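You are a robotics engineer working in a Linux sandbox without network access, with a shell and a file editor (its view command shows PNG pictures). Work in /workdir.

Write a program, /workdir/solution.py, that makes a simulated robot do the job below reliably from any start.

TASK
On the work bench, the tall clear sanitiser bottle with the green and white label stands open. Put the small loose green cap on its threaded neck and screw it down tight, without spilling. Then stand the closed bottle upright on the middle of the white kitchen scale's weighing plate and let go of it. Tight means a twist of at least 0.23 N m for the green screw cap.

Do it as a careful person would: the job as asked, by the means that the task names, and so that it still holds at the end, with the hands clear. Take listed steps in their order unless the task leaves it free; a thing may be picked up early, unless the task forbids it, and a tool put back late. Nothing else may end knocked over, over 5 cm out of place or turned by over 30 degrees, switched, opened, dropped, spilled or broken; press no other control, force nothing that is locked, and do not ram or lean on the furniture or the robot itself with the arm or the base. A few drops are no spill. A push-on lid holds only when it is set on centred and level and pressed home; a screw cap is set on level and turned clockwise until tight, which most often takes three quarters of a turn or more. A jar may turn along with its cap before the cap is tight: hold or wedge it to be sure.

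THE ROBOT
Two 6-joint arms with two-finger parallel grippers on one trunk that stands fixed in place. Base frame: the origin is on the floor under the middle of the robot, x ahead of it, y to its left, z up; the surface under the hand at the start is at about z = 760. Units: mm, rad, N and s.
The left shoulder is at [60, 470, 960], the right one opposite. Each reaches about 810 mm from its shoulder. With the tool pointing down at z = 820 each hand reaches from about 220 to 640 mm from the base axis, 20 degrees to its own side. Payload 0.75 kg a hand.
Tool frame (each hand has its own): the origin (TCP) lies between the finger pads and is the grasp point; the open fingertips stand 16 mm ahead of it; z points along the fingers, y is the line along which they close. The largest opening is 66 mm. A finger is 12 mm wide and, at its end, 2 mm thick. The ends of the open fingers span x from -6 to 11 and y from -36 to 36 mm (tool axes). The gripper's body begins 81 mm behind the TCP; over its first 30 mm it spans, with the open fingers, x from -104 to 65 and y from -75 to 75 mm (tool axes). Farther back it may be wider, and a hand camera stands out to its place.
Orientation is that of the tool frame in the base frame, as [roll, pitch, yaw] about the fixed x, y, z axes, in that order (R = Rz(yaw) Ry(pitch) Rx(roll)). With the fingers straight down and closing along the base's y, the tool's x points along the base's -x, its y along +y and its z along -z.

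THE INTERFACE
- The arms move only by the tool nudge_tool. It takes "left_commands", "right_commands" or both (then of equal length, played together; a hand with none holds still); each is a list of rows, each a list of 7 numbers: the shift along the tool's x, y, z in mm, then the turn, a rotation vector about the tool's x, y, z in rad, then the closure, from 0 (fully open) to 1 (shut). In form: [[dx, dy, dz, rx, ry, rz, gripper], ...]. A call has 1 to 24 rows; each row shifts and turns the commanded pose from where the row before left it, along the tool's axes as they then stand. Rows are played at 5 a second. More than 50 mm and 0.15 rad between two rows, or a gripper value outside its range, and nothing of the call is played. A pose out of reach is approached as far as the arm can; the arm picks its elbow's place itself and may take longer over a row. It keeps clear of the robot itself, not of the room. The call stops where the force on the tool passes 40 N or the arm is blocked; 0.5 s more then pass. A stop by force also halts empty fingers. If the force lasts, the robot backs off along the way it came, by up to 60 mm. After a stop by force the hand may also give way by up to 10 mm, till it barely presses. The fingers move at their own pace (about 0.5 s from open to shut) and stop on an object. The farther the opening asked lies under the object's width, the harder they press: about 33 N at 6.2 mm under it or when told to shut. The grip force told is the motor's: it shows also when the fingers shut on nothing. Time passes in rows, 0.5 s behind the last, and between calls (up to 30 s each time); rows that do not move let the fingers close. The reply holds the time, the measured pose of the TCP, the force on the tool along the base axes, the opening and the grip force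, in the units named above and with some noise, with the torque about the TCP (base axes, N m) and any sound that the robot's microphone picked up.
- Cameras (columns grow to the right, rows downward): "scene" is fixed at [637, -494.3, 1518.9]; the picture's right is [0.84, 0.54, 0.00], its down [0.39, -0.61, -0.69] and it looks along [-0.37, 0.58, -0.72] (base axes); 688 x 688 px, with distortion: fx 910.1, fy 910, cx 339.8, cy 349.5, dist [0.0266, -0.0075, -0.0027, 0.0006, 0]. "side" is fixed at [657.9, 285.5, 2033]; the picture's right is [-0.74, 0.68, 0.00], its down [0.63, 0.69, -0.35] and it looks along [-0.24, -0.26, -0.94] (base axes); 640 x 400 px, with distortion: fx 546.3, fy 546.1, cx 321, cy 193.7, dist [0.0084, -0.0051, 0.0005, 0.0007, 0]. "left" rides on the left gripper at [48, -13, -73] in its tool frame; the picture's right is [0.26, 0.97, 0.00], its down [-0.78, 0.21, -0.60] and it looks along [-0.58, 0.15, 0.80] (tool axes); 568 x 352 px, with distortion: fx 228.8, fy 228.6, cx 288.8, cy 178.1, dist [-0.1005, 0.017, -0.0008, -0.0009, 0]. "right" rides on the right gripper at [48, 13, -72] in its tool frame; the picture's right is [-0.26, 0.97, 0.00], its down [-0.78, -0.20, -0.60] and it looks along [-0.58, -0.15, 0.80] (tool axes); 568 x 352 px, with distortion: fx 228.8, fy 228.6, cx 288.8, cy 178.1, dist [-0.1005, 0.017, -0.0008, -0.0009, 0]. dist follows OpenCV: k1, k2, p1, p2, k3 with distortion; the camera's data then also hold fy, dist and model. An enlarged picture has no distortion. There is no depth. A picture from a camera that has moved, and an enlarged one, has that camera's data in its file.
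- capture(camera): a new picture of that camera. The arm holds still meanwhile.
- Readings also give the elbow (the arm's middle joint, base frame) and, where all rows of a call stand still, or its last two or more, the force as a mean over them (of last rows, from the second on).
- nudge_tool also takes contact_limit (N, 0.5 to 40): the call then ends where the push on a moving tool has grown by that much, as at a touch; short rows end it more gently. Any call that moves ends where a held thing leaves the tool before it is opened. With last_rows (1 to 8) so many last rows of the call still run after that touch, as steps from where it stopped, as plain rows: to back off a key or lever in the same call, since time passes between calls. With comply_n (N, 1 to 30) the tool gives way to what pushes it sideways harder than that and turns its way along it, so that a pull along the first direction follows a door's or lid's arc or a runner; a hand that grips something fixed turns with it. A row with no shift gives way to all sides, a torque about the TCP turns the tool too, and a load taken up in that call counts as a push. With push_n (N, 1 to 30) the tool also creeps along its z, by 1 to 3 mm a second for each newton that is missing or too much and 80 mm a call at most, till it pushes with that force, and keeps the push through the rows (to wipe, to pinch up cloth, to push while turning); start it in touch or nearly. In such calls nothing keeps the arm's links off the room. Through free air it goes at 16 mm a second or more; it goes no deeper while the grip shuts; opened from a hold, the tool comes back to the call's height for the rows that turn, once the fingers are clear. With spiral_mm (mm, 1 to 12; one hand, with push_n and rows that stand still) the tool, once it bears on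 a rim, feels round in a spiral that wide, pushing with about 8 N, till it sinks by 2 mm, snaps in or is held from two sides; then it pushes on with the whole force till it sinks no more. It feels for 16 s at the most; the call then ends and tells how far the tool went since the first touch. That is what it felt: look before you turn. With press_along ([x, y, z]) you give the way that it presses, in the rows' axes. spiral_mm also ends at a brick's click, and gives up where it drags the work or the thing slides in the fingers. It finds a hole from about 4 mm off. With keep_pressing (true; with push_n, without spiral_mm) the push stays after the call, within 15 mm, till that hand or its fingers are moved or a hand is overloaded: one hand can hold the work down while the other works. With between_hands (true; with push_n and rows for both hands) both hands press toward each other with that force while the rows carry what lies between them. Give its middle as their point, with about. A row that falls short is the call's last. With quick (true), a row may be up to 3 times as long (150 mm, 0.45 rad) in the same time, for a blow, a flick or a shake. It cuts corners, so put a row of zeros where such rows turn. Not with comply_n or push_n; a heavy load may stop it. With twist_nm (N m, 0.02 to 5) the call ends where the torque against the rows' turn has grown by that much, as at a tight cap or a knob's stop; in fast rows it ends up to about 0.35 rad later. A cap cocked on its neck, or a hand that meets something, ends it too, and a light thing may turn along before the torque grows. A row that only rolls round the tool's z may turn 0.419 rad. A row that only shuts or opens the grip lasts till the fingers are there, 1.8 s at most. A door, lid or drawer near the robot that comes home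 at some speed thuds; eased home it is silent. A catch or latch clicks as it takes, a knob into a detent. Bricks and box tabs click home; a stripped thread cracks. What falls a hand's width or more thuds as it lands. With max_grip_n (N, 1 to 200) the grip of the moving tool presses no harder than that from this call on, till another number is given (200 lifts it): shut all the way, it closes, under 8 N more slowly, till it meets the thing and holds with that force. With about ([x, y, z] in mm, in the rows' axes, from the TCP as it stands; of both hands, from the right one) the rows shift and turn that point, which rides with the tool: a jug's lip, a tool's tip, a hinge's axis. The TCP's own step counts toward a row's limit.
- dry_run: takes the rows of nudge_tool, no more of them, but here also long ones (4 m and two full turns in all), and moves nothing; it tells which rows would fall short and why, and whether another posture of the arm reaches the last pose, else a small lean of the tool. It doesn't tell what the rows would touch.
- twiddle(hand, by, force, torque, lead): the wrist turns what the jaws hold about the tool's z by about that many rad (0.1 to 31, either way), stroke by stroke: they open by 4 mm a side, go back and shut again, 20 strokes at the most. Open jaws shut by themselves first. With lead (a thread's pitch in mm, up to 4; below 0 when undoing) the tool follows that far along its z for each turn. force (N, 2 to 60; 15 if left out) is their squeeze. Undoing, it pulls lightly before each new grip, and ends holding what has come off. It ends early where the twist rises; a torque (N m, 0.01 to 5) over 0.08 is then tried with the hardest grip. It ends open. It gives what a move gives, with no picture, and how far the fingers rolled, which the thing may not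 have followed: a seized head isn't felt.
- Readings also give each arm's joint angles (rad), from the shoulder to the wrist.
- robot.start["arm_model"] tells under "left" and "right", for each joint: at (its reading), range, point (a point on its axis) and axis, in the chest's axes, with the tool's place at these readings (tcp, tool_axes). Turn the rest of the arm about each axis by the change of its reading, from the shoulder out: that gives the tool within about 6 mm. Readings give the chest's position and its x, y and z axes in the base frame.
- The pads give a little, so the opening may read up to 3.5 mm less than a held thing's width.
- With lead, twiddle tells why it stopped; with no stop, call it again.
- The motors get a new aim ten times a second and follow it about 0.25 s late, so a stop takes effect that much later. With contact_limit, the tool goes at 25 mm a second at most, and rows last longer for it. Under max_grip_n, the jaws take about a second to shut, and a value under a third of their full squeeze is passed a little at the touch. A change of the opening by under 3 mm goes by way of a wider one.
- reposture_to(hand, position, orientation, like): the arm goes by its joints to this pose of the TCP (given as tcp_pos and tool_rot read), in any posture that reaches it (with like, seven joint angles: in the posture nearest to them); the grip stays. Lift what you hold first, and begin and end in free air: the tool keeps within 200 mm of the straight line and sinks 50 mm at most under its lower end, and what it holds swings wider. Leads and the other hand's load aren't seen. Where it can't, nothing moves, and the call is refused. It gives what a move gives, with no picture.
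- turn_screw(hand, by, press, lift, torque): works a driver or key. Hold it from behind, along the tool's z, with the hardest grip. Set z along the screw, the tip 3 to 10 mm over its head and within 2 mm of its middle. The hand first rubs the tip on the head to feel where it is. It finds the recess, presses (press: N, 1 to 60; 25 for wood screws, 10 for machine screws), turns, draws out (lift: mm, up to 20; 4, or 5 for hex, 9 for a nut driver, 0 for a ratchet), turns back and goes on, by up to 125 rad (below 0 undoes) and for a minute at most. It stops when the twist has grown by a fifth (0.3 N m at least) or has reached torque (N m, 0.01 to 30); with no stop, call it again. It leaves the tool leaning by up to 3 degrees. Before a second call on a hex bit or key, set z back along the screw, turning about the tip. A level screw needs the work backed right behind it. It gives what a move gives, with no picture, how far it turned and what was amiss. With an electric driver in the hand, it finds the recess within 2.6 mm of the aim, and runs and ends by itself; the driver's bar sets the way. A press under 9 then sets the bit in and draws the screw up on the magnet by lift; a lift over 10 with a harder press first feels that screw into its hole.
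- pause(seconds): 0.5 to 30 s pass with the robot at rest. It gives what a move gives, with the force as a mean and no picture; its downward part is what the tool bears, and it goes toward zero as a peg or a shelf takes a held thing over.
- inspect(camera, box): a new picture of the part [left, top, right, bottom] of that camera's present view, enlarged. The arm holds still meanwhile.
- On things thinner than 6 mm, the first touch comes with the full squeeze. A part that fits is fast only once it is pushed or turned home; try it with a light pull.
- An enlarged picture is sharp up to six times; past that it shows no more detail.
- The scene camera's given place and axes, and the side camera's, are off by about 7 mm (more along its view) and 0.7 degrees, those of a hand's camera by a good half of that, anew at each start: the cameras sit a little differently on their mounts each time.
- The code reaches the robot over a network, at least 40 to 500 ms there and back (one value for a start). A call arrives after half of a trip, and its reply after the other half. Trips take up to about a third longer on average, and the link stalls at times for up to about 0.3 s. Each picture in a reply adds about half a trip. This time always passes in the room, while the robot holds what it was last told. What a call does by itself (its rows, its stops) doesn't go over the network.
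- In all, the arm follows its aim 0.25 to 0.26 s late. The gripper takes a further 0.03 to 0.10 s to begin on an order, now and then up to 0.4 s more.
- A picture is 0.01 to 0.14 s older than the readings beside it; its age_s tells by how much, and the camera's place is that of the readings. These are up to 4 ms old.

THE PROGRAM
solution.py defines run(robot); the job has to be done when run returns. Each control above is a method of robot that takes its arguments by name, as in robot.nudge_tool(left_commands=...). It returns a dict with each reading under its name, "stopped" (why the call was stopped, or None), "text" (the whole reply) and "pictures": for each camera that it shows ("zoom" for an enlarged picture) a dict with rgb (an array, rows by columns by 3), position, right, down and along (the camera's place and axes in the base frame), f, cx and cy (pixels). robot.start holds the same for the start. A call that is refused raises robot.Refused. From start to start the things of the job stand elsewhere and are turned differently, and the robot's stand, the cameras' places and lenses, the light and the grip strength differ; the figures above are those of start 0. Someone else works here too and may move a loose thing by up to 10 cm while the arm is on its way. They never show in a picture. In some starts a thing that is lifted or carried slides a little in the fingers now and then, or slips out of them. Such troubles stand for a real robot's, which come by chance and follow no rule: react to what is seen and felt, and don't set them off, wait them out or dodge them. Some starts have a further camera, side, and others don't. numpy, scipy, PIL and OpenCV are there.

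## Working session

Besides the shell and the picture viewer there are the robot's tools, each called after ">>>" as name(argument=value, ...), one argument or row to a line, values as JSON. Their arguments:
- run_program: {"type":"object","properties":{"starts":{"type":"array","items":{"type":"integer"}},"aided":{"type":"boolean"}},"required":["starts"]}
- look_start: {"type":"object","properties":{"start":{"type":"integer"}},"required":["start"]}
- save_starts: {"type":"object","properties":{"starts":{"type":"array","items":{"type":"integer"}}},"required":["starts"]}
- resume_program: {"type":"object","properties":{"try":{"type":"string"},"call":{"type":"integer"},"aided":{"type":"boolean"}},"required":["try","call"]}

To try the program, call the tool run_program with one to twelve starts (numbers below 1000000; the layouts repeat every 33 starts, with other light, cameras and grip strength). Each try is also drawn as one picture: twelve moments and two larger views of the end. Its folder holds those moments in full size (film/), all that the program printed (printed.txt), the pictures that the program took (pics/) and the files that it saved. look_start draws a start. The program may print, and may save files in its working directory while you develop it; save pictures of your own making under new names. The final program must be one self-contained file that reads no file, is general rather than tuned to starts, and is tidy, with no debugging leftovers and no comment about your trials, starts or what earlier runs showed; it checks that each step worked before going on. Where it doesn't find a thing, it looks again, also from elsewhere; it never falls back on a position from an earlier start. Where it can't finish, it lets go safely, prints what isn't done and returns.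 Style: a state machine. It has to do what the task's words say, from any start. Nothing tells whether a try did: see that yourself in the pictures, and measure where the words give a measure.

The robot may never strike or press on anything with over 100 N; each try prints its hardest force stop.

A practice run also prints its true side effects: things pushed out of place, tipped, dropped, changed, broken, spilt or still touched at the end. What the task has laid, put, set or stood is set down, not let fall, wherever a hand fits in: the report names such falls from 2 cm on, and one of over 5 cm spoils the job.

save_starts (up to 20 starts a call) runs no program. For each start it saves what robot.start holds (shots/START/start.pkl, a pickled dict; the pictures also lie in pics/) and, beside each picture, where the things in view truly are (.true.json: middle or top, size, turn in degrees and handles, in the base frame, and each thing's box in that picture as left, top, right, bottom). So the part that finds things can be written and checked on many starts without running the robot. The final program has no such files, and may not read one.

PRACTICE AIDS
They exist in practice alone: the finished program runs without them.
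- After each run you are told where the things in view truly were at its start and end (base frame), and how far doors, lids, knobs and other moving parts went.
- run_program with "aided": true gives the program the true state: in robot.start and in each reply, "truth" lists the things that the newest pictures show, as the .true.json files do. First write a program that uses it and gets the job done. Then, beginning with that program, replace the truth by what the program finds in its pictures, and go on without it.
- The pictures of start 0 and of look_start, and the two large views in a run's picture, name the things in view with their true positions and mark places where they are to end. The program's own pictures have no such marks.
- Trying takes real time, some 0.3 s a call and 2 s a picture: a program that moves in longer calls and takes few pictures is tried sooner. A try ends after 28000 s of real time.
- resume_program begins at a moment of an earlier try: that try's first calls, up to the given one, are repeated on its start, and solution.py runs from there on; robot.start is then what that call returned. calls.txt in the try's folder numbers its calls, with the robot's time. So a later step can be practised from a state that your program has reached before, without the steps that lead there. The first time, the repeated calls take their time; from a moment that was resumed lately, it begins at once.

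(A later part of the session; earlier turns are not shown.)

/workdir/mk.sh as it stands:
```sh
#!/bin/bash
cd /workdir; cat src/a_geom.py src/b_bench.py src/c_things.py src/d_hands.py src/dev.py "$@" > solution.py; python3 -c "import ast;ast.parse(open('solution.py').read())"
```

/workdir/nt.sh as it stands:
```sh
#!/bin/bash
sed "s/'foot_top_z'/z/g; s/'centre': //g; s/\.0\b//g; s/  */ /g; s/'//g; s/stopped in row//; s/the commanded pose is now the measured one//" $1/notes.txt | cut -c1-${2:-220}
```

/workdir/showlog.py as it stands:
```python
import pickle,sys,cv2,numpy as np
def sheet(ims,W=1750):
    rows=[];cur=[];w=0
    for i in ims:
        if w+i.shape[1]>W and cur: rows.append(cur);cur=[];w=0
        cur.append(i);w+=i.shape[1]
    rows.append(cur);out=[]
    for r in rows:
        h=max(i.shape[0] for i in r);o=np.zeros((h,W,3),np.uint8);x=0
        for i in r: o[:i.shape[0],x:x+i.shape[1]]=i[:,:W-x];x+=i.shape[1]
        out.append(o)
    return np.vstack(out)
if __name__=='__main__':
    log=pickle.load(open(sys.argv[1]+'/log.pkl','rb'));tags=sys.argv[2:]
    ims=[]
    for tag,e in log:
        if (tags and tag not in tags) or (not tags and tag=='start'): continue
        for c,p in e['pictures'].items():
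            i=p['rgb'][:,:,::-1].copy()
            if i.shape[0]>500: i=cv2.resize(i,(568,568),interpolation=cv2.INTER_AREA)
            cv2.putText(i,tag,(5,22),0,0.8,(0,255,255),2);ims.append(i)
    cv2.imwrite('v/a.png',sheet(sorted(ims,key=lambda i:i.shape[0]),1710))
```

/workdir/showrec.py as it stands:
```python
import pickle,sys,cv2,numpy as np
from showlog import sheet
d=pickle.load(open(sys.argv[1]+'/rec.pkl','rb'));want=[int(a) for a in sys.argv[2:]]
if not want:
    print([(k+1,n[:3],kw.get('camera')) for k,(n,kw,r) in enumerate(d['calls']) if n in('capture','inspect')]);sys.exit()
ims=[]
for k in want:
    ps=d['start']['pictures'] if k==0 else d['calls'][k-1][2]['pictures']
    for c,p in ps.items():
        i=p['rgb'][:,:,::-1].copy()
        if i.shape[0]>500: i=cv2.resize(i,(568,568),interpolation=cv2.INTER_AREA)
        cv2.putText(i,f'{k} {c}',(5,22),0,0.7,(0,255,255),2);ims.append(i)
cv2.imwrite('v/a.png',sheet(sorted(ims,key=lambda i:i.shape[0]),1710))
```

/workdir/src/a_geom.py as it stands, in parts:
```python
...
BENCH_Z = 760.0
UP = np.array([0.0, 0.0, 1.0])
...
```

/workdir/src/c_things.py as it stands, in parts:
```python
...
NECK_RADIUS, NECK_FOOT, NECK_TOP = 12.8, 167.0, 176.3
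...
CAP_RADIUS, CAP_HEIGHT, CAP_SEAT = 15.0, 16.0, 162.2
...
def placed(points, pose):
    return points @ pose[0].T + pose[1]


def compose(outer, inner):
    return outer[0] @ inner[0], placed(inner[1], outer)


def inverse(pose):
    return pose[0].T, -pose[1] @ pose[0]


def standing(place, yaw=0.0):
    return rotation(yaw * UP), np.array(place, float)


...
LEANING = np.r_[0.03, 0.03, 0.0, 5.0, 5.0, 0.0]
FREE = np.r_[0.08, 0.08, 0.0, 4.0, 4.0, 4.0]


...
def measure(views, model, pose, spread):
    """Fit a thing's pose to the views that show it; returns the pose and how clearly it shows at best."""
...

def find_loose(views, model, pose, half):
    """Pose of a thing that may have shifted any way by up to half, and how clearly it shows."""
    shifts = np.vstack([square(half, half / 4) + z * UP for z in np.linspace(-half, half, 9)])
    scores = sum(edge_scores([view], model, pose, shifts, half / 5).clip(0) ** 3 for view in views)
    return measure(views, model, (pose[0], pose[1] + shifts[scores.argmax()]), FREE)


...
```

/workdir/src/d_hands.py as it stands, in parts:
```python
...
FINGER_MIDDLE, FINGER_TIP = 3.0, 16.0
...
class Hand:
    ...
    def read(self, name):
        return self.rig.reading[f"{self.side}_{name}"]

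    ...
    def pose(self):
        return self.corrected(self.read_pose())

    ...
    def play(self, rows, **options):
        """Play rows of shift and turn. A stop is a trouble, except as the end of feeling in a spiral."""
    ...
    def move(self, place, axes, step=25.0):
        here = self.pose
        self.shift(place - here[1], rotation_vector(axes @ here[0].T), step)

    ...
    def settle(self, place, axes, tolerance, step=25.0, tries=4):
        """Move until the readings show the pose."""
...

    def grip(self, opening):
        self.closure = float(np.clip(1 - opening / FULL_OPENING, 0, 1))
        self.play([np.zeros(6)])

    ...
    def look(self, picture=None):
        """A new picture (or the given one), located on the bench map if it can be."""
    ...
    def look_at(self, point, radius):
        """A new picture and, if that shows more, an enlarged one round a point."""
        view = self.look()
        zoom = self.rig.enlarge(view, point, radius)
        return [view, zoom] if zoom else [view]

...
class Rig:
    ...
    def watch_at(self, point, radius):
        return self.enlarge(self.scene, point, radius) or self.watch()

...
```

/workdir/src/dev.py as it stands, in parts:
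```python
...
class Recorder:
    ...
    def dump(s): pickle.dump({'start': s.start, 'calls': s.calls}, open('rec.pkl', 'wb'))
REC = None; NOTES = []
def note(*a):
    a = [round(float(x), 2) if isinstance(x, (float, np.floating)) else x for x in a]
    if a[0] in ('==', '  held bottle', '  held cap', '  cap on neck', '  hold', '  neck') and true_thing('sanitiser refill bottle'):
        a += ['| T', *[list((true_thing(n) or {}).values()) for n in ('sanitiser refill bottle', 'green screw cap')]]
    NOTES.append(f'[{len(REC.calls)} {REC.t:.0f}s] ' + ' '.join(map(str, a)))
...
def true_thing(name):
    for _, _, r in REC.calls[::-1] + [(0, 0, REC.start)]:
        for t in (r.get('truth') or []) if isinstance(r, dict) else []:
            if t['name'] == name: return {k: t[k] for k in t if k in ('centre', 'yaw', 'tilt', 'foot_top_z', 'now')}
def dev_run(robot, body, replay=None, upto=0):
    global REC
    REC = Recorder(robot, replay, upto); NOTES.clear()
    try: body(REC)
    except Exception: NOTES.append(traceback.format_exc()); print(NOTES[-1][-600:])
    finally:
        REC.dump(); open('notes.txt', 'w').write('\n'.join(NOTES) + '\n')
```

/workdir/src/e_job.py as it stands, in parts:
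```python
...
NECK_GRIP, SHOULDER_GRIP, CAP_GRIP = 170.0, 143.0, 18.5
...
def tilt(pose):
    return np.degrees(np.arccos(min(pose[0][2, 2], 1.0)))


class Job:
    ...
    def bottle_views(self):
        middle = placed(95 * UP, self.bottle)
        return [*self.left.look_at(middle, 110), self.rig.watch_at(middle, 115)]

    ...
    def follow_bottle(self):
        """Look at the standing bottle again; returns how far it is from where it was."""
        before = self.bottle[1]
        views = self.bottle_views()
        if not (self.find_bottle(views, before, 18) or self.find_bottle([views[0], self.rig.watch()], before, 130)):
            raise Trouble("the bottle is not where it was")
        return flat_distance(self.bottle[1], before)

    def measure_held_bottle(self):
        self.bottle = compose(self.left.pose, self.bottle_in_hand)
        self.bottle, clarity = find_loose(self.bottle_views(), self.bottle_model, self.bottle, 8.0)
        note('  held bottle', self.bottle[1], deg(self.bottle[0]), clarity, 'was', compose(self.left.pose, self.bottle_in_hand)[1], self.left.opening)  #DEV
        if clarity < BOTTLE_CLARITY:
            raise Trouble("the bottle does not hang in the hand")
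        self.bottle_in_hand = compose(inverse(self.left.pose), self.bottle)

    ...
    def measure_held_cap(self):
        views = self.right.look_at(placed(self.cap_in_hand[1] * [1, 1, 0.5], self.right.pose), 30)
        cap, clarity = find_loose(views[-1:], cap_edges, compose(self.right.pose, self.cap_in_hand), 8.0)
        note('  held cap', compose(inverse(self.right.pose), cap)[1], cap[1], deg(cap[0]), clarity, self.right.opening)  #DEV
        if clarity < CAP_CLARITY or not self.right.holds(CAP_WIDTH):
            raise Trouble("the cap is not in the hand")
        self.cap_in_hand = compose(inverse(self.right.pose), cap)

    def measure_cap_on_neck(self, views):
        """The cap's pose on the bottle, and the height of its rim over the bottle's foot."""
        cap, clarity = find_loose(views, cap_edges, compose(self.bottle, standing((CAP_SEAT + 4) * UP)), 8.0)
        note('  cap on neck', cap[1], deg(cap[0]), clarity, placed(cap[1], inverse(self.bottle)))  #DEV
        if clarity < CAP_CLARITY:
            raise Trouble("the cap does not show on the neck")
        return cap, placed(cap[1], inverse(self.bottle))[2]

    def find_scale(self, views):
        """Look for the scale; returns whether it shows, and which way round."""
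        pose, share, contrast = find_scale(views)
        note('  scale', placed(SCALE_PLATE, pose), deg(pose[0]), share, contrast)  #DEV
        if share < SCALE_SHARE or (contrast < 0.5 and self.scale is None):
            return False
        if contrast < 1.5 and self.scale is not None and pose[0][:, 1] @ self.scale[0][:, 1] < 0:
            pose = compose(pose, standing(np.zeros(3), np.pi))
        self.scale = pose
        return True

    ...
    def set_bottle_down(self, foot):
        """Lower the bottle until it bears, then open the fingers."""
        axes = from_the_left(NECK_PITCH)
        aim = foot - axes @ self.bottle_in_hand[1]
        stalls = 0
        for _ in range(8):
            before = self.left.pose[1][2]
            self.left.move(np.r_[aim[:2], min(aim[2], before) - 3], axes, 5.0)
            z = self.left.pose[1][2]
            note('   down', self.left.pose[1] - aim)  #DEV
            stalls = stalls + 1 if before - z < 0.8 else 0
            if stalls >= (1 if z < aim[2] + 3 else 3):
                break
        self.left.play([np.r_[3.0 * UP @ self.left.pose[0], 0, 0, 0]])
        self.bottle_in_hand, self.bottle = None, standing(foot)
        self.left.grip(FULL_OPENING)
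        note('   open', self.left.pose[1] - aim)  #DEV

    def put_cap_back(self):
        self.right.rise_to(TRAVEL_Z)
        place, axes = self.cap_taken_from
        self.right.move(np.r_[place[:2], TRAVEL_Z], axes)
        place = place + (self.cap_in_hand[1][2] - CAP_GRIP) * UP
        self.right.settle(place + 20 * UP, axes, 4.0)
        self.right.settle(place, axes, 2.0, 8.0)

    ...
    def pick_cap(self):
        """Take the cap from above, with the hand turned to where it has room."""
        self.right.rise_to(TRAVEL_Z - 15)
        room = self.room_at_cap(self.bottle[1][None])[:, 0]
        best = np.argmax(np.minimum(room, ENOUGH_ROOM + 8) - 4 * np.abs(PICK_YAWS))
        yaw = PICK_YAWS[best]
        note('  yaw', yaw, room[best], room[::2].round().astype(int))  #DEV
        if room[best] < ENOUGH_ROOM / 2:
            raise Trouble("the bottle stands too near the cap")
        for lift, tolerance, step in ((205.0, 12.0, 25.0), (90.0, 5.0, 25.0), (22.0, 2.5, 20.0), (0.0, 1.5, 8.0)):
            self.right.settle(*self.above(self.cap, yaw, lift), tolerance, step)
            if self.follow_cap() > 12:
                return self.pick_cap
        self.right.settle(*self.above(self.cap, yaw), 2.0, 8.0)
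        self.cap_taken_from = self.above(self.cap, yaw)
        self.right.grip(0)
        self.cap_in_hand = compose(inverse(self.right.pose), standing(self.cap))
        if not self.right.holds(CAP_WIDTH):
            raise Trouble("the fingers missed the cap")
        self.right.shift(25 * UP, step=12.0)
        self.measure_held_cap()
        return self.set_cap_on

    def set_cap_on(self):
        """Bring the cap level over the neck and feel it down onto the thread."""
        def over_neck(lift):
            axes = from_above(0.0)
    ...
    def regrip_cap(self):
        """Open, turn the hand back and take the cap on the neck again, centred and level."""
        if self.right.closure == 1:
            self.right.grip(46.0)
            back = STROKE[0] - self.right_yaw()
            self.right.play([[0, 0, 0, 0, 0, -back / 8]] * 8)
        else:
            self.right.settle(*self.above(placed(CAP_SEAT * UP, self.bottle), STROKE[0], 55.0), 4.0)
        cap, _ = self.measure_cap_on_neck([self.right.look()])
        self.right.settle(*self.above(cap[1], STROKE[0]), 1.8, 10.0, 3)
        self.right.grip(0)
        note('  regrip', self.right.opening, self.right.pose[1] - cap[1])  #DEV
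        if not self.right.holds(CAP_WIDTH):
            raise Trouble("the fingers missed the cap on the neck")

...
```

```bash
cd /workdir; ./nt.sh runs/010_start0 200 | grep -v " look " | head -120
```

```text
[0 0s] == get_ready | T [[385, -59, 848], -43, 0, [760, 936]] [[430, -190, 768], 180, 0, [760, 776]]
[2 7s] == survey | T [[385, -59, 848], -43, 0, [760, 936]] [[430, -190, 768], 180, 0, [760, 776]]
[3 10s] left [-0.5 0.9 4.9] 0.28
[6 10s] scale [473.1 117.6 778. ] [0. 0. 0.1] 0.58 3.66
[6 10s] bottle [386.7 -58. 760. ] 0.68 210
[6 10s] cap [ 432.4 -190. 760. ] 0.88
[6 10s] == reach_bottle | T [[385, -59, 848], -43, 0, [760, 936]] [[430, -190, 768], 180, 0, [760, 776]]
[7 16s] left [ 4.3 -1.8 2. ] 0.31
[10 16s] bottle [386.8 -58.2 760. ] 0.73 18
[11 19s] left [-2.1 -0.8 0.6] 0.22
[13 19s] bottle [386.9 -58.2 760. ] 0.73 18
[14 22s] left [ 0.6 1.9 -1. ] 0.33
[15 22s] left [ 0.4 -0.1 -0.3] 0.34
[17 22s] bottle [387. -58.1 760. ] 0.72 18
[17 22s] == shift_bottle | T [[385, -59, 848], -43, 0, [760, 936]] [[430, -190, 768], 180, 0, [760, 776]]
[17 22s] spot [340. -70. 760.]
[18 25s] gripped 22.7 33.1
[19 26s] left [ -1.1 -0. -11.5] 1.14
[20 27s] left [-1.5 -0.7 -6.3] 0.81
[21 28s] left [-1.4 -1.1 -0.3] 0.49
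[23 28s] held bottle [386.9 -64. 773.7] [-1.1 -0.4 -0.6] 0.67 was [385.1 -58.4 771.2] 22.6 | T [[384, -62, 860], -44, 1, [771, 949]] [[430, -190, 768], 180, 0, [760, 776]]
[24 30s] left [ 1.8 -1.3 1.8] 0.44
[26 30s] held bottle [341.9 -71.9 775.3] [-1.5 -1.1 -0.2] 0.66 was [341.3 -71.9 774.6] 22.6 | T [[337, -69, 860], -44, 2, [771, 950]] [[430, -190, 768], 180, 0, [760, 776]]
[27 33s] down [-1.7 -1.6 3.7]
[28 34s] down [ 0.3 -1.1 3.4]
[29 35s] down [ 1.2 -1. 3.5]
[30 36s] down [ 1.3 -0.6 3.5]
[32 39s] open [ 1. 2.8 -6.6]
[34 39s] bottle [338.3 -71.9 760. ] 0.7 18
[34 39s] == hold_bottle | T [[337, -73, 848], -44, 0, [760, 936]] [[430, -190, 768], 180, 0, [760, 776]]
[35 41s] left [1. 0.6 2.2] 0.29
[36 42s] left [ 1. -1.5 1.4] 0.45
[37 43s] left [ 0.8 -1.3 0.3] 0.44
[38 44s] left [ 0.4 -0.3 3. ] 0.57
[39 45s] left [ 0.3 0.2 -0.2] 0.47
[42 46s] hold 63 [336.6 -68.1 899.5] [338.1 -71.8 760. ] [-0.4 -1.2 0. ] 0.66 | T [[335, -73, 848], -44, 1, [760, 937]] [[430, -190, 768], 180, 0, [760, 776]]
[42 46s] == pick_cap | T [[335, -73, 848], -44, 1, [760, 937]] [[430, -190, 768], 180, 0, [760, 776]]
[42 46s] yaw 0.9 28.51 [ 12 18 36 15 15 18 12 19 12 29 18 -10 -5 8 7 -6 -9]
[43 50s] right [2.9 2. 0.4] 0.84
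[45 50s] cap [ 432.3 -189.9 760. ] 0.99
[46 53s] right [1.3 0.5 2.7] 0.36
[48 53s] cap [ 432.3 -190. 760. ] 0.99
[49 55s] right [ 2.5 1.2 -2.4] 0.39
[50 56s] right [-1.2 -0. -6.4] 0.62
[51 57s] right [ 0.5 -0. 0.3] 0.35
[53 57s] cap [ 432.4 -190.1 760. ] 0.98
[54 59s] right [ 0.9 -0.3 4.1] 0.44
[55 60s] right [ 2.4 1. -0.1] 0.17
[56 61s] right [ 2.4 1.4 -0.6] 0.44
[57 62s] right [ 1.4 1. -0.5] 0.41
[59 62s] cap [ 432.5 -190.1 760. ] 0.99
[63 65s] held cap [ 1.5 -0. 15.6] [ 432. -190.9 782.1] [ 1.1 1.3 -0.2] 0.79 28.5 | T [[335, -73, 848], -44, 1, [760, 937]] [[430, -191, 790], -179, 1, [782, 798]]
[63 65s] == set_cap_on | T [[335, -73, 848], -44, 1, [760, 937]] [[430, -191, 790], -179, 1, [782, 798]]
[65 72s] right [-0.6 -2.1 2.3] 0.72
[67 72s] held cap [ 1.7 0.2 16.9] [329.5 -67.9 984.1] [ 1.7 -3.4 -50.2] 0.85 28.5 | T [[335, -73, 848], -44, 1, [760, 937]] [[327, -69, 990], 131, 2, [981, 998]]
[69 72s] neck [335. -71.2 936.3] [-0.2 -0.9 -0. ] 0.63 | T [[335, -73, 848], -44, 1, [760, 937]] [[327, -69, 990], 131, 2, [981, 999]]
[70 75s] right [2.3 2.2 2.3] 0.41
[71 76s] right [-1.6 -0.5 -6. ] 0.7
[72 77s] right [-0.9 -1.3 -3.1] 0.21
[73 78s] right [-1.1 0.1 1.5] 0.17
[75 78s] held cap [ 1.8 0.7 14.4] [333.7 -70.8 948.9] [ 8.1 -13.9 -51.2] 0.76 28.5 | T [[335, -73, 848], -44, 1, [760, 937]] [[332, -73, 953], 130, 1, [944, 961]]
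[76 80s] right [ 1.9 -0.1 4.6] 0.51
[77 81s] right [2.1 0.2 2.3] 0.53
[78 82s] right [ 0. 0.4 -0.5] 0.23
[79 84s] STOP nudge_tool  10 (right hand): it sank and bears again, or is held from two sides; 
[79 84s] spiral [1.2, 0, -10.3]
[81 84s] held cap [ 2.9 -0.2 13.2] [335.2 -71.2 931. ] [ 2.7 -14.3 -50.6] 0.61 28.5 | T [[335, -72, 848], -43, 0, [760, 936]] [[335, -73, 934], 132, 1, [925, 942]]
[81 84s] sunk to 171.02
[81 84s] == set_cap_on | T [[335, -72, 848], -43, 0, [760, 936]] [[335, -73, 934], 132, 1, [925, 942]]
[84 87s] held cap [ 1.7 -0.4 12.7] [336.7 -71.6 980.7] [ 2.2 -17.3 -50.1] 0.85 28.5 | T [[334, -73, 853], -44, 1, [764, 941]] [[335, -73, 984], 132, 0, [976, 992]]
[86 87s] neck [333.2 -69.6 936.3] [ 0.4 -0.5 -0. ] 0.6 | T [[334, -73, 852], -43, 1, [764, 941]] [[335, -73, 984], 132, 0, [976, 993]]
[87 90s] right [2.3 0.3 6.6] 0.82
[88 91s] right [0.5 0.9 0.1] 0.37
[90 91s] held cap [ 2.4 -0.2 13.4] [333.2 -68.7 944.5] [ 4.8 -19.3 -50.6] 0.64 28.5 | T [[334, -72, 850], -43, 1, [761, 939]] [[332, -70, 947], 132, 1, [939, 955]]
[91 109s] STOP nudge_tool  10 (right hand): it sank and bears again, or is held from two sides; 
[91 109s] spiral [1, -1.4, -10.6]
[93 109s] held cap [ 1.6 -0.5 12.9] [335. -69.4 932. ] [ 5.9 -21.7 -53.2] 0.59 28.3 | T [[333, -71, 848], -40, 0, [760, 936]] [[333, -71, 935], 130, 7, [924, 945]]
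[93 109s] sunk to 171.97
[93 109s] == set_cap_on | T [[333, -71, 848], -40, 0, [760, 936]] [[333, -71, 935], 130, 7, [924, 945]]
[95 112s] right [0.6 1.4 0.7] 0.23
[97 112s] held cap [ 1.3 -2.7 13.6] [333.7 -70.4 981.9] [ -7.1 -23.4 -48. ] 0.83 28.3 | T [[333, -71, 848], -40, 0, [760, 936]] [[331, -70, 985], 133, 6, [975, 995]]
[99 112s] neck [334.2 -69.7 936.3] [-0.2 -0.4 -0. ] 0.65 | T [[333, -71, 848], -40, 0, [760, 936]] [[331, -70, 985], 133, 6, [975, 995]]
[100 116s] right [-1.1 -1.1 7.6] 0.63
[101 117s] right [1.2 0.6 0.8] 0.68
[103 117s] held cap [ 1.9 -2.5 11.9] [335. -69. 947.3] [ -5.6 -26.6 -48.6] 0.66 28.3 | T [[333, -71, 848], -40, 0, [760, 936]] [[333, -68, 949], 133, 7, [938, 959]]
[104 118s] right [-0. 1.3 -0.6] 0.46
[105 135s] STOP nudge_tool  10 (right hand): it sank and bears again, or is held from two sides; 
[105 135s] spiral [-1.5, -6.8, -10.3]
[107 135s] held cap [ 1.4 -2.5 11.5] [333.6 -74.7 933.4] [ -3.7 -26.4 -47.9] 0.61 28.3 | T [[332, -72, 849], -40, 1, [760, 937]] [[331, -74, 935], 134, 6, [925, 945]]
[107 135s] sunk to 173.37
[107 135s] == set_cap_on | T [[332, -72, 849], -40, 1, [760, 937]] [[331, -74, 935], 134, 6, [925, 945]]
[109 138s] right [-1.9 -0.2 5.9] 0.71
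[110 139s] right [-0.7 0. 1.2] 0.18
[112 139s] held cap [ 1. -2.7 13.4] [333.4 -69.3 980.8] [ -6.9 -23.6 -47.8] 0.83 28.3 | T [[332, -72, 849], -40, 1, [760, 937]] [[331, -68, 984], 133, 6, [974, 994]]
[114 139s] neck [332.6 -71.9 936.3] [ 0.8 -0.8 -0. ] 0.62 | T [[332, -72, 849], -40, 1, [760, 937]] [[331, -68, 984], 133, 6, [974, 994]]
[115 142s] right [1.4 1.9 2.7] 0.41
[116 143s] right [ 0.3 -0.3 -2.9] 0.27
[117 144s] right [ 0.3 -0.3 -2.8] 0.15
[118 145s] right [-0. -0.8 -0.3] 0.43
[120 145s] held cap [ 2. -1.7 12.9] [331.4 -72.5 945. ] [ -6.3 -19.2 -48.4] 0.66 28.3 | T [[332, -72, 849], -40, 1, [760, 937]] [[330, -72, 948], 133, 6, [938, 958]]
[121 164s] spiral [3.7, 1.8, 0.8]
[123 164s] held cap [ 2.4 -1.6 12.4] [337.4 -67.3 943.9] [ -1.7 -21. -50. ] 0.66 28.5 | T [[335, -71, 848], -39, 1, [760, 937]] [[336, -68, 946], 132, 9, [936, 957]]
[123 164s] sunk to 183.84
[123 164s] == set_cap_on | T [[335, -71, 848], -39, 1, [760, 937]] [[336, -68, 946], 132, 9, [936, 957]]
[125 167s] right [ -2.8 4.3 -11.9] 1.47
[126 168s] right [ 0.8 0.6 -3.7] 0.62
[128 168s] held cap [ 1.2 -2.1 13.4] [334.2 -72.5 976.7] [ -5.6 -21.1 -48. ] 0.82 28.3 | T [[334, -72, 848], -39, 0, [760, 936]] [[332, -72, 980], 133, 6, [970, 990]]
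[130 168s] neck [334.7 -70.8 936.3] [ 0.1 -0.3 -0. ] 0.65 | T [[333, -72, 848], -39, 0, [760, 936]] [[332, -72, 981], 133, 6, [971, 991]]
[131 171s] right [ 2. 1.4 10.1] 0.72
[132 172s] right [ 1.2 0.7 -1.2] 0.37
[134 172s] held cap [ 3.4 -2.3 12.9] [333.6 -70.4 944.1] [ -7.5 -17.9 -47.9] 0.61 28.3 | T [[333, -72, 848], -39, 0, [760, 936]] [[333, -70, 946], 133, 6, [936, 957]]
[135 188s] STOP nudge_tool  10 (right hand): it sank and bears again, or is held from two sides; 
[135 188s] spiral [-2.1, -5.9, -10.1]
[137 188s] held cap [ 3. -1.7 12.9] [332.2 -75.5 932.6] [ -4.7 -17.5 -47.9] 0.58 28.3 | T [[332, -73, 849], -39, 1, [760, 938]] [[331, -75, 935], 134, 7, [925, 945]]
[137 188s] sunk to 172.6
[137 188s] == set_cap_on | T [[332, -73, 849], -39, 1, [760, 938]] [[331, -75, 935], 134, 7, [925, 945]]
[139 191s] right [ 1. -0.1 5.6] 0.95
[140 192s] right [1.6 0.4 0.6] 0.27
[142 192s] held cap [ 1.5 -1.9 13.7] [337.3 -70.6 981. ] [ -4.8 -21.7 -48. ] 0.85 28.3 | T [[332, -73, 849], -39, 1, [760, 938]] [[335, -70, 984], 134, 6, [974, 994]]
[144 192s] neck [332.6 -73.3 936.3] [ 1. -0.9 -0. ] 0.63 | T [[332, -73, 849], -39, 1, [760, 938]] [[335, -70, 984], 134, 6, [974, 994]]
```

View /workdir/runs/010_start0/film.png

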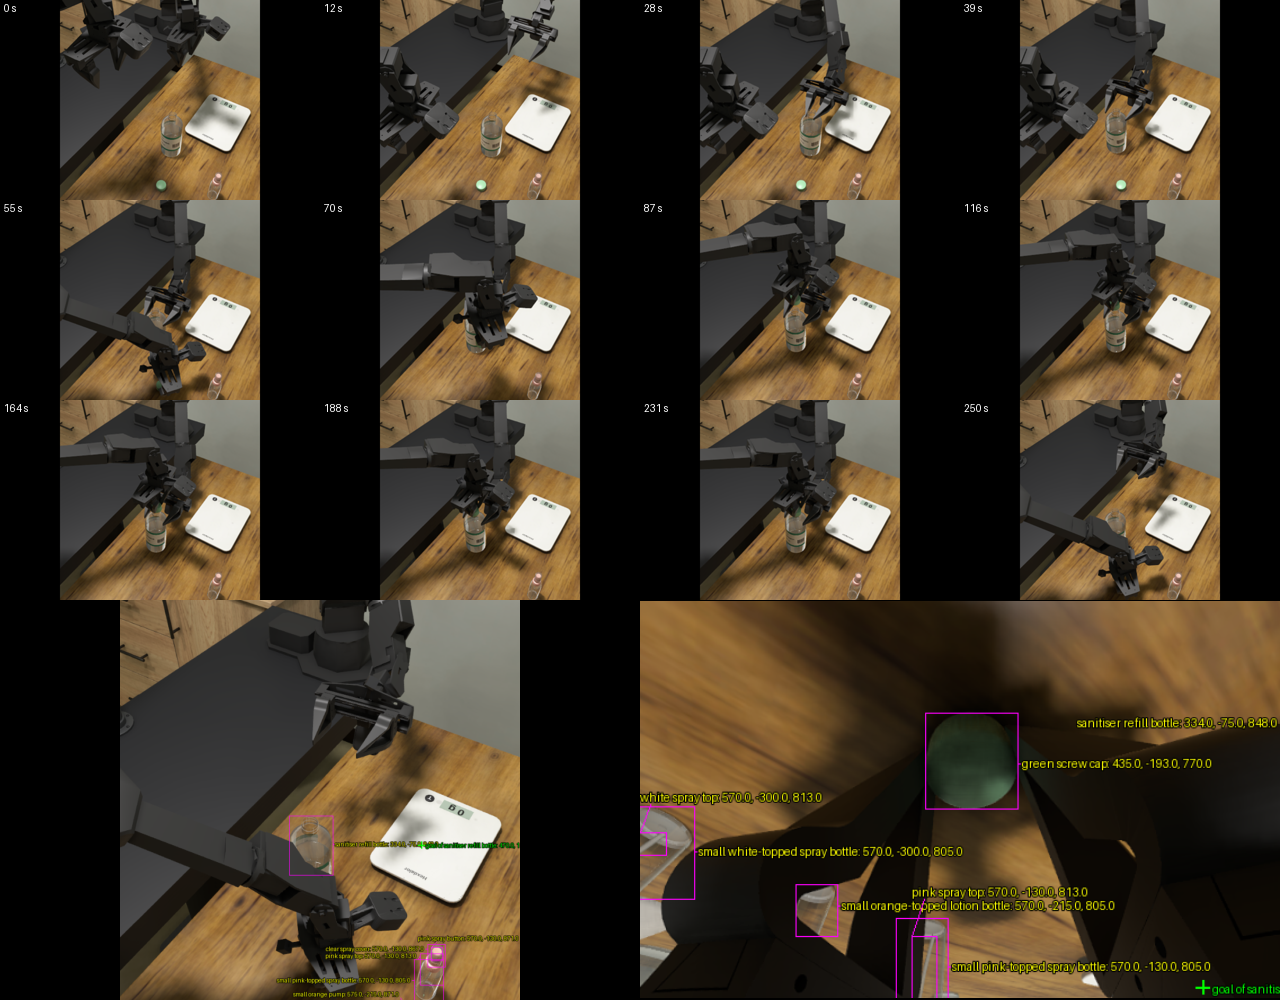

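```bash
cd /workdir; python3 showrec.py runs/010_start0 63 67 75 81 68 69 ; ./nt.sh runs/010_start0 200 | tail -22
```

```text
[155 205s] held cap [ 2.2 -1.3 12.7] [334.8 -72.9 932.2] [ 0.7 -21.3 -49.5] 0.6 28.3 | T [[334, -73, 848], -39, 0, [760, 936]] [[333, -73, 935], 133, 7, [925, 945]]
[155 205s] sunk to 172.19
[155 205s] == set_cap_on | T [[334, -73, 848], -39, 0, [760, 936]] [[333, -73, 935], 133, 7, [925, 945]]
[157 208s] look right True 260 272 [ 1.5 0.1 -0.6] [-3.1 7.3 3.6]
[158 208s] held cap [ 1.4 -1.6 13. ] [336.1 -71.8 981.6] [ 1.1 -20.9 -49.4] 0.85 28.3 | T [[334, -73, 848], -39, 0, [760, 936]] [[334, -72, 985], 133, 6, [975, 995]]
[159 208s] look left True 103 124 [ 1.6 -0.4 -4.8] [-18.2 -7.1 -5. ]
[160 208s] neck [334.6 -71.8 936.3] [ 0.1 -0.4 -0. ] 0.65 | T [[334, -73, 848], -39, 0, [760, 936]] [[334, -72, 985], 133, 6, [975, 995]]
[161 211s] right [1.6 0.9 5.5] 0.8
[162 212s] right [ 0.8 -0.3 -0.7] 0.23
[163 212s] look right True 240 252 [ 1.5 0.1 -0.7] [-3. 7.1 3.2]
[164 212s] held cap [ 2.9 -1. 13.2] [333.9 -71.7 944. ] [ -2.2 -18.9 -49.2] 0.67 28.3 | T [[334, -73, 848], -39, 0, [760, 936]] [[332, -72, 947], 133, 5, [937, 956]]
[165 231s] spiral [2.6, 1.2, -0.5]
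[166 231s] look right True 223 234 [ 1.5 0.1 -0.8] [-3.2 7.1 2.9]
[167 231s] held cap [ 3.5 -0.8 11.2] [336.1 -70.5 931.8] [ 0.8 -17.3 -50. ] 0.58 28.3 | T [[335, -72, 848], -39, 1, [760, 937]] [[336, -72, 934], 134, 1, [926, 942]]
[167 231s] sunk to 171.75
[167 231s] == give_up | T [[335, -72, 848], -39, 1, [760, 937]] [[336, -72, 934], 134, 1, [926, 942]]
[170 239s] right [5.8 2.4 3. ] 0.61
[171 240s] right [-1. -0.2 -3.6] 0.53
[172 241s] right [0.6 1.7 7.6] 0.49
[173 242s] right [0.8 1.8 7.6] 0.59
[174 243s] right [0.9 1.8 7.6] 0.61
[175 244s] STOP nudge_tool  1 (right hand): the force on the tool passed its limit at 46 N (the readings are from after the stop); 
```

View /workdir/v/a.png

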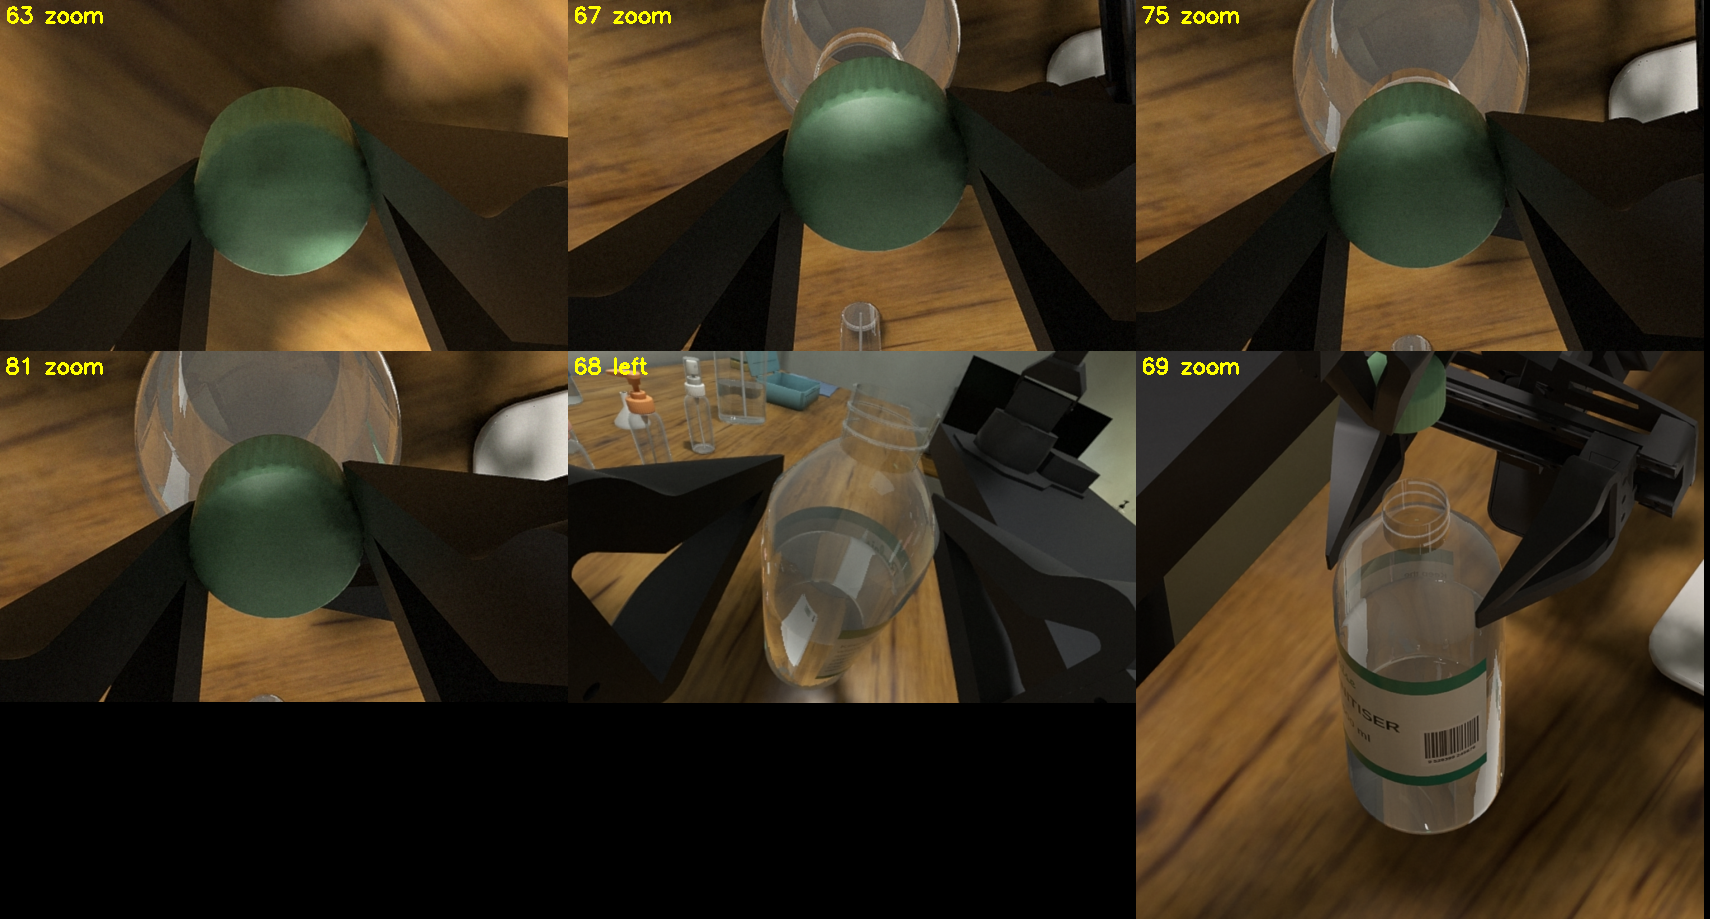

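```bash
cd /workdir; python3 - <<'E'
p='src/dev.py';s=open(p).read()
s+='''KEPT = []
def keep(tag, views, *more):
    import copy
    vs = [copy.copy(v) for v in views]
    for v in vs: v.cache = {}
    KEPT.append((tag, len(REC.calls), [v.__dict__ for v in vs], more, true_thing('sanitiser refill bottle'), true_thing('green screw cap')))
'''
s=s.replace("REC.dump(); open","REC.dump(); pickle.dump(KEPT, open('keep.pkl', 'wb')); open").replace("NOTES.clear()","NOTES.clear(); KEPT.clear()")
open(p,'w').write(s)

p='src/c_things.py';s=open(p).read()
s=s.replace('def find_loose(views, model, pose, half):','def find_loose(views, model, pose, half, lean):')
s=s.replace('''pose[1] + shifts[scores.argmax()]), FREE)''','''pose[1] + shifts[scores.argmax()]), np.r_[lean, lean, 0, 4, 4, 4])''')
s=s.replace('FREE = np.r_[0.08, 0.08, 0.0, 4.0, 4.0, 4.0]\n','')
open(p,'w').write(s)

p='src/d_hands.py';s=open(p).read()
s=s.replace('''    def grip(self, opening):''','''    def lower(self, place, axes):
        """Go down in short steps until what is held bears, near the place; then take the pressure off."""
        self.move(place + 2 * UP, axes, 5.0)
        lags = []
        for _ in range(10):
            before = self.pose[1]
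            self.move(np.r_[place[:2], before[2] - 3], axes)
            lags.append(3 - (before[2] - self.pose[1][2]))
            note('   down', self.pose[1] - place)  #DEV
            stalls = 1 if self.pose[1][2] < place[2] + 1 else 2 if self.pose[1][2] < place[2] + 6 else 3
            if len(lags) >= stalls and min(lags[-stalls:]) > 2.2:
                break
        self.play([np.r_[sum(lags[-stalls:]) * UP @ self.pose[0], 0, 0, 0]])

    def grip(self, opening):''')
open(p,'w').write(s)

p='src/e_job.py';s=open(p).read()
a=s.index('        aim = foot - axes @ self.bottle_in_hand[1]\n        stalls');b=s.index('        self.bottle_in_hand, self.bottle = None, standing(foot)')
s=s[:a]+'        aim = foot - axes @ self.bottle_in_hand[1]\n        self.left.lower(aim, axes)\n'+s[b:]
s=s.replace('''        place = place + (self.cap_in_hand[1][2] - CAP_GRIP) * UP
        self.right.settle(place + 20 * UP, axes, 4.0)
        self.right.settle(place, axes, 2.0, 8.0)''','''        place = np.r_[place[:2], BENCH_Z + max(self.cap_in_hand[1][2], FINGER_TIP)]
        self.right.settle(place + 20 * UP, axes, 4.0)
        self.right.lower(place, axes)''')
s=s.replace('''        self.bottle, clarity = find_loose(self.bottle_views(), self.bottle_model, self.bottle, 8.0)
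''','''        views = self.bottle_views()
        keep('held bottle', views, self.bottle)  #DEV
        self.bottle, clarity = find_loose(views, self.bottle_model, self.bottle, 8.0, 0.08)
''')
s=s.replace('''        views = self.right.look_at(placed(self.cap_in_hand[1] * [1, 1, 0.5], self.right.pose), 30)
        cap, clarity = find_loose(views[-1:], cap_edges, compose(self.right.pose, self.cap_in_hand), 8.0)
''','''        middle = placed(self.cap_in_hand[1] * [1, 1, 0.5], self.right.pose)
        views = [self.right.look_at(middle, 30)[-1], self.rig.watch_at(middle, 40)]
        cap = standing(placed(self.cap_in_hand[1], self.right.pose))
        keep('held cap', views, cap, self.right.pose)  #DEV
        cap, clarity = find_loose(views, cap_edges, cap, 6.0, 0.02)
''')
s=s.replace('''        cap, clarity = find_loose(views, cap_edges, compose(self.bottle, standing((CAP_SEAT + 4) * UP)), 8.0)
''','''        keep('on neck', views, self.bottle)  #DEV
        cap, clarity = find_loose(views, cap_edges, compose(self.bottle, standing((CAP_SEAT + 6) * UP)), 9.0, 0.04)
''')
s=s.replace('''    def find_scale(self, views):''','''    def neck_views(self):
        return [self.left.look(), self.rig.watch_at(placed(NECK_GRIP * UP, self.bottle), 40)]

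    def find_scale(self, views):''')
s=s.replace('''        self.measure_held_cap()
        cap = compose(self.right.pose, self.cap_in_hand)
        height = placed(cap[1], inverse(self.bottle))[2]
        note('  sunk to', height)  #DEV
        if height > NECK_TOP - 5 or tilt(cap) > 6:
''','''        cap, height = self.measure_cap_on_neck(self.neck_views())
        note('  sunk to', height, 'by hand', placed(self.cap_in_hand[1], self.right.pose)[2] - BENCH_Z)  #DEV
        if height > NECK_TOP - 4:
''')
s=s.replace('''        cap, _ = self.measure_cap_on_neck([self.right.look()])''','''        cap, _ = self.measure_cap_on_neck([self.right.look(), *self.neck_views()])''')
s=s.replace('''        views = self.bottle_views()
        self.bottle, _ = measure(views, body_edges, self.bottle, LEANING)
        cap, height = self.measure_cap_on_neck([views[0], self.rig.watch_at(placed(NECK_GRIP * UP, self.bottle), 40)])
        if height > CAP_SEAT + 3 or tilt(compose(inverse(self.bottle), cap)) > 6:''','''        self.bottle, _ = measure(self.bottle_views(), body_edges, self.bottle, LEANING)
        cap, height = self.measure_cap_on_neck(self.neck_views())
        if height > CAP_SEAT + 5 or tilt(compose(inverse(self.bottle), cap)) > 8:''')
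open(p,'w').write(s)
E
./mk.sh src/e_job.py
```

```text
(no output)
```

>>> run_program(
  starts=[0,7],
  aided=true,
)

```text
start 0: the program ran to its end; ended at 706 s after 546 calls; force stops 1, the hardest at 40 N; side effects: none; picture: runs/011_start0/film.png
truly, at the start (base frame, mm): sanitiser refill bottle middle [385.0, -59.0, 848.0], turned -43.0 degrees; kitchen scale pan top [470.0, 112.0, 778.0], turned 180.0 degrees; kitchen scale middle [470.0, 130.0, 769.0], turned 180.0 degrees; kitchen scale tare button middle [415.0, 216.0, 779.0], slid to -0.0 (shut 0.0, open 2.0); pink spray button middle [570.0, -130.0, 871.0], slid to -0.0 (shut 0.0, open 5.0); clear spray cover middle [570.0, -130.0, 867.0], turned -170.0 degrees; pink spray top middle [570.0, -130.0, 813.0], turned -170.0 degrees; small pink-topped spray bottle middle [570.0, -130.0, 805.0], turned -170.0 degrees; green screw cap middle [430.0, -190.0, 768.0], turned 180.0 degrees; small orange pump middle [575.0, -215.0, 871.0], slid to -0.0 (shut 0.0, open 6.0); white spray button middle [570.0, -300.0, 871.0], slid to -0.0 (shut 0.0, open 5.0); clear spray cover middle [570.0, -300.0, 867.0], turned 165.0 degrees; orange pump top middle [570.0, -215.0, 812.0], turned 4.0 degrees; large white pump head middle [581.0, -440.0, 992.0], slid to -0.0 (shut 0.0, open 14.0); blue spray button middle [720.0, -10.0, 871.0], slid to -0.0 (shut 0.0, open 5.0); clear spray cover middle [720.0, -10.0, 867.0], turned 180.0 degrees
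truly, at the end (base frame, mm): sanitiser refill bottle middle [322.0, -61.0, 848.0], turned -34.0 degrees; kitchen scale pan top [470.0, 112.0, 778.0], turned 180.0 degrees; small orange pump middle [575.0, -215.0, 871.0], slid to -0.0 (shut 0.0, open 6.0); pink spray button middle [570.0, -130.0, 871.0], slid to -0.0 (shut 0.0, open 5.0); clear spray cover middle [570.0, -130.0, 867.0], turned -170.0 degrees; orange pump top middle [570.0, -215.0, 812.0], turned 4.0 degrees; white spray button middle [570.0, -300.0, 871.0], slid to -0.0 (shut 0.0, open 5.0); clear spray cover middle [570.0, -300.0, 867.0], turned 165.0 degrees; pink spray top middle [570.0, -130.0, 813.0], turned -170.0 degrees; white spray top middle [570.0, -300.0, 813.0], turned 165.0 degrees; small orange-topped lotion bottle middle [570.0, -215.0, 805.0], turned 4.0 degrees; green screw cap middle [454.0, -211.0, 768.0], turned -173.0 degrees; small pink-topped spray bottle middle [570.0, -130.0, 805.0], turned -170.0 degrees; small white-topped spray bottle middle [570.0, -300.0, 805.0], turned 165.0 degrees; large white pump head middle [581.0, -440.0, 992.0], slid to -0.0 (shut 0.0, open 14.0); large white pump top middle [585.0, -445.0, 869.0], turned -146.0 degrees
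truly, parts that move: kitchen scale tare button slides from 0 (shut) to 2 (open) mm: -0 at the start, -0 to -0 on the way, -0 at the end; pink spray button slides from 0 (shut) to 5 (open) mm: -0 at the start, -0 to -0 on the way, -0 at the end; small orange pump slides from 0 (shut) to 6 (open) mm: -0 at the start, -0 to -0 on the way, -0 at the end; white spray button slides from 0 (shut) to 5 (open) mm: -0 at the start, -0 to -0 on the way, -0 at the end; large white pump head slides from 0 (shut) to 14 (open) mm: -0 at the start, -0 to -0 on the way, -0 at the end; blue spray button slides from 0 (shut) to 5 (open) mm: -0 at the start, -0 to -0 on the way, -0 at the end
set_cap_on: the cap does not show on the neck
set_cap_on: the cap does not show on the neck
set_cap_on: the cap does not show on the neck
pick_cap: stopped in row 1 (right hand): the force on the tool passed its limit at 40 N (the readings are from after the stop); the commanded pose is now the measured one
set_cap_on: the cap does not show on the neck
set_cap_on: the cap does not show on the neck
set_cap_on: the cap does not show on the neck
Not done: the cap is not on the bottle; the cap is not tight; the bottle is not on the middle of the scale.

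start 7: the program ran to its end; ended at 222 s after 189 calls; force stops 6, the hardest at 40 N; side effects: refill gel/cap is still touched; refill gel does not stay where it was left; picture: runs/011_start7/film.png
truly, at the start (base frame, mm): sanitiser refill bottle middle [404.0, -118.0, 848.0], turned 92.0 degrees; kitchen scale pan top [520.0, 162.0, 778.0], turned 180.0 degrees; green screw cap middle [480.0, -140.0, 768.0], turned 180.0 degrees; large white pump head middle [631.0, -390.0, 992.0], slid to -0.0 (shut 0.0, open 14.0); kitchen scale tare button middle [465.0, 266.0, 779.0], slid to -0.0 (shut 0.0, open 2.0); kitchen scale middle [520.0, 180.0, 769.0], turned 180.0 degrees; white spray button middle [620.0, -250.0, 871.0], slid to -0.0 (shut 0.0, open 5.0); small orange pump middle [625.0, -165.0, 871.0], slid to -0.0 (shut 0.0, open 6.0); clear spray cover middle [620.0, -250.0, 867.0], turned 165.0 degrees; pink spray button middle [620.0, -80.0, 871.0], slid to -0.0 (shut 0.0, open 5.0); clear spray cover middle [620.0, -80.0, 867.0], turned -170.0 degrees; orange pump top middle [620.0, -165.0, 812.0], turned 4.0 degrees; white spray top middle [620.0, -250.0, 813.0], turned 165.0 degrees; pink spray top middle [620.0, -80.0, 813.0], turned -170.0 degrees; large white pump top middle [635.0, -395.0, 869.0], turned -146.0 degrees
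truly, at the end (base frame, mm): sanitiser refill bottle middle [405.0, -70.0, 900.0], turned 106.0 degrees; kitchen scale pan top [520.0, 162.0, 778.0], turned 180.0 degrees; green screw cap middle [418.0, -79.0, 983.0], turned 175.0 degrees; pink spray button middle [620.0, -80.0, 871.0], slid to -0.0 (shut 0.0, open 5.0); clear spray cover middle [620.0, -80.0, 867.0], turned -170.0 degrees; pink spray top middle [620.0, -80.0, 813.0], turned -170.0 degrees; small orange pump middle [625.0, -165.0, 871.0], slid to -0.0 (shut 0.0, open 6.0); orange pump top middle [620.0, -165.0, 812.0], turned 4.0 degrees; small pink-topped spray bottle middle [620.0, -80.0, 805.0], turned -170.0 degrees; white spray button middle [620.0, -250.0, 871.0], slid to -0.0 (shut 0.0, open 5.0); clear spray cover middle [620.0, -250.0, 867.0], turned 165.0 degrees; small orange-topped lotion bottle middle [620.0, -165.0, 805.0], turned 4.0 degrees; white spray top middle [620.0, -250.0, 813.0], turned 165.0 degrees; small white-topped spray bottle middle [620.0, -250.0, 805.0], turned 165.0 degrees; kitchen scale middle [520.0, 180.0, 769.0], turned 180.0 degrees; kitchen scale tare button middle [465.0, 266.0, 779.0], slid to -0.0 (shut 0.0, open 2.0)
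truly, parts that move: large white pump head slides from 0 (shut) to 14 (open) mm: -0 at the start, -0 to -0 on the way, -0 at the end; kitchen scale tare button slides from 0 (shut) to 2 (open) mm: -0 at the start, -0 to -0 on the way, -0 at the end; white spray button slides from 0 (shut) to 5 (open) mm: -0 at the start, -0 to -0 on the way, -0 at the end; small orange pump slides from 0 (shut) to 6 (open) mm: -0 at the start, -0 to -0 on the way, -0 at the end; pink spray button slides from 0 (shut) to 5 (open) mm: -0 at the start, -0 to -0 on the way, -0 at the end; blue spray button slides from 0 (shut) to 5 (open) mm: -0 at the start, -0 to -0 on the way, -0 at the end
reach_bottle: the bottle is not where it was
set_cap_on: the cap does not show on the neck
set_cap_on: the cap does not show on the neck
start_over: stopped in row 5 (right hand): the force on the tool passed its limit at 40 N (the readings are from after the stop); the commanded pose is now the measured one
start_over: stopped in row 5 (right hand): the force on the tool passed its limit at 40 N (the readings are from after the stop); the commanded pose is now the measured one
start_over: stopped in row 5 (right hand): the force on the tool passed its limit at 40 N (the readings are from after the stop); the commanded pose is now the measured one
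start_over: stopped in row 5 (right hand): the force on the tool passed its limit at 40 N (the readings are from after the stop); the commanded pose is now the measured one
start_over: stopped in row 4 (right hand): the force on the tool passed its limit at 40 N (the readings are from after the stop); the commanded pose is now the measured one
give_up: stopped in row 4 (right hand): the force on the tool passed its limit at 40 N (the readings are from after the stop); the commanded pose is now the measured one
Not done: the cap is not on the bottle; the cap is not tight; the bottle is not on the middle of the scale.
```

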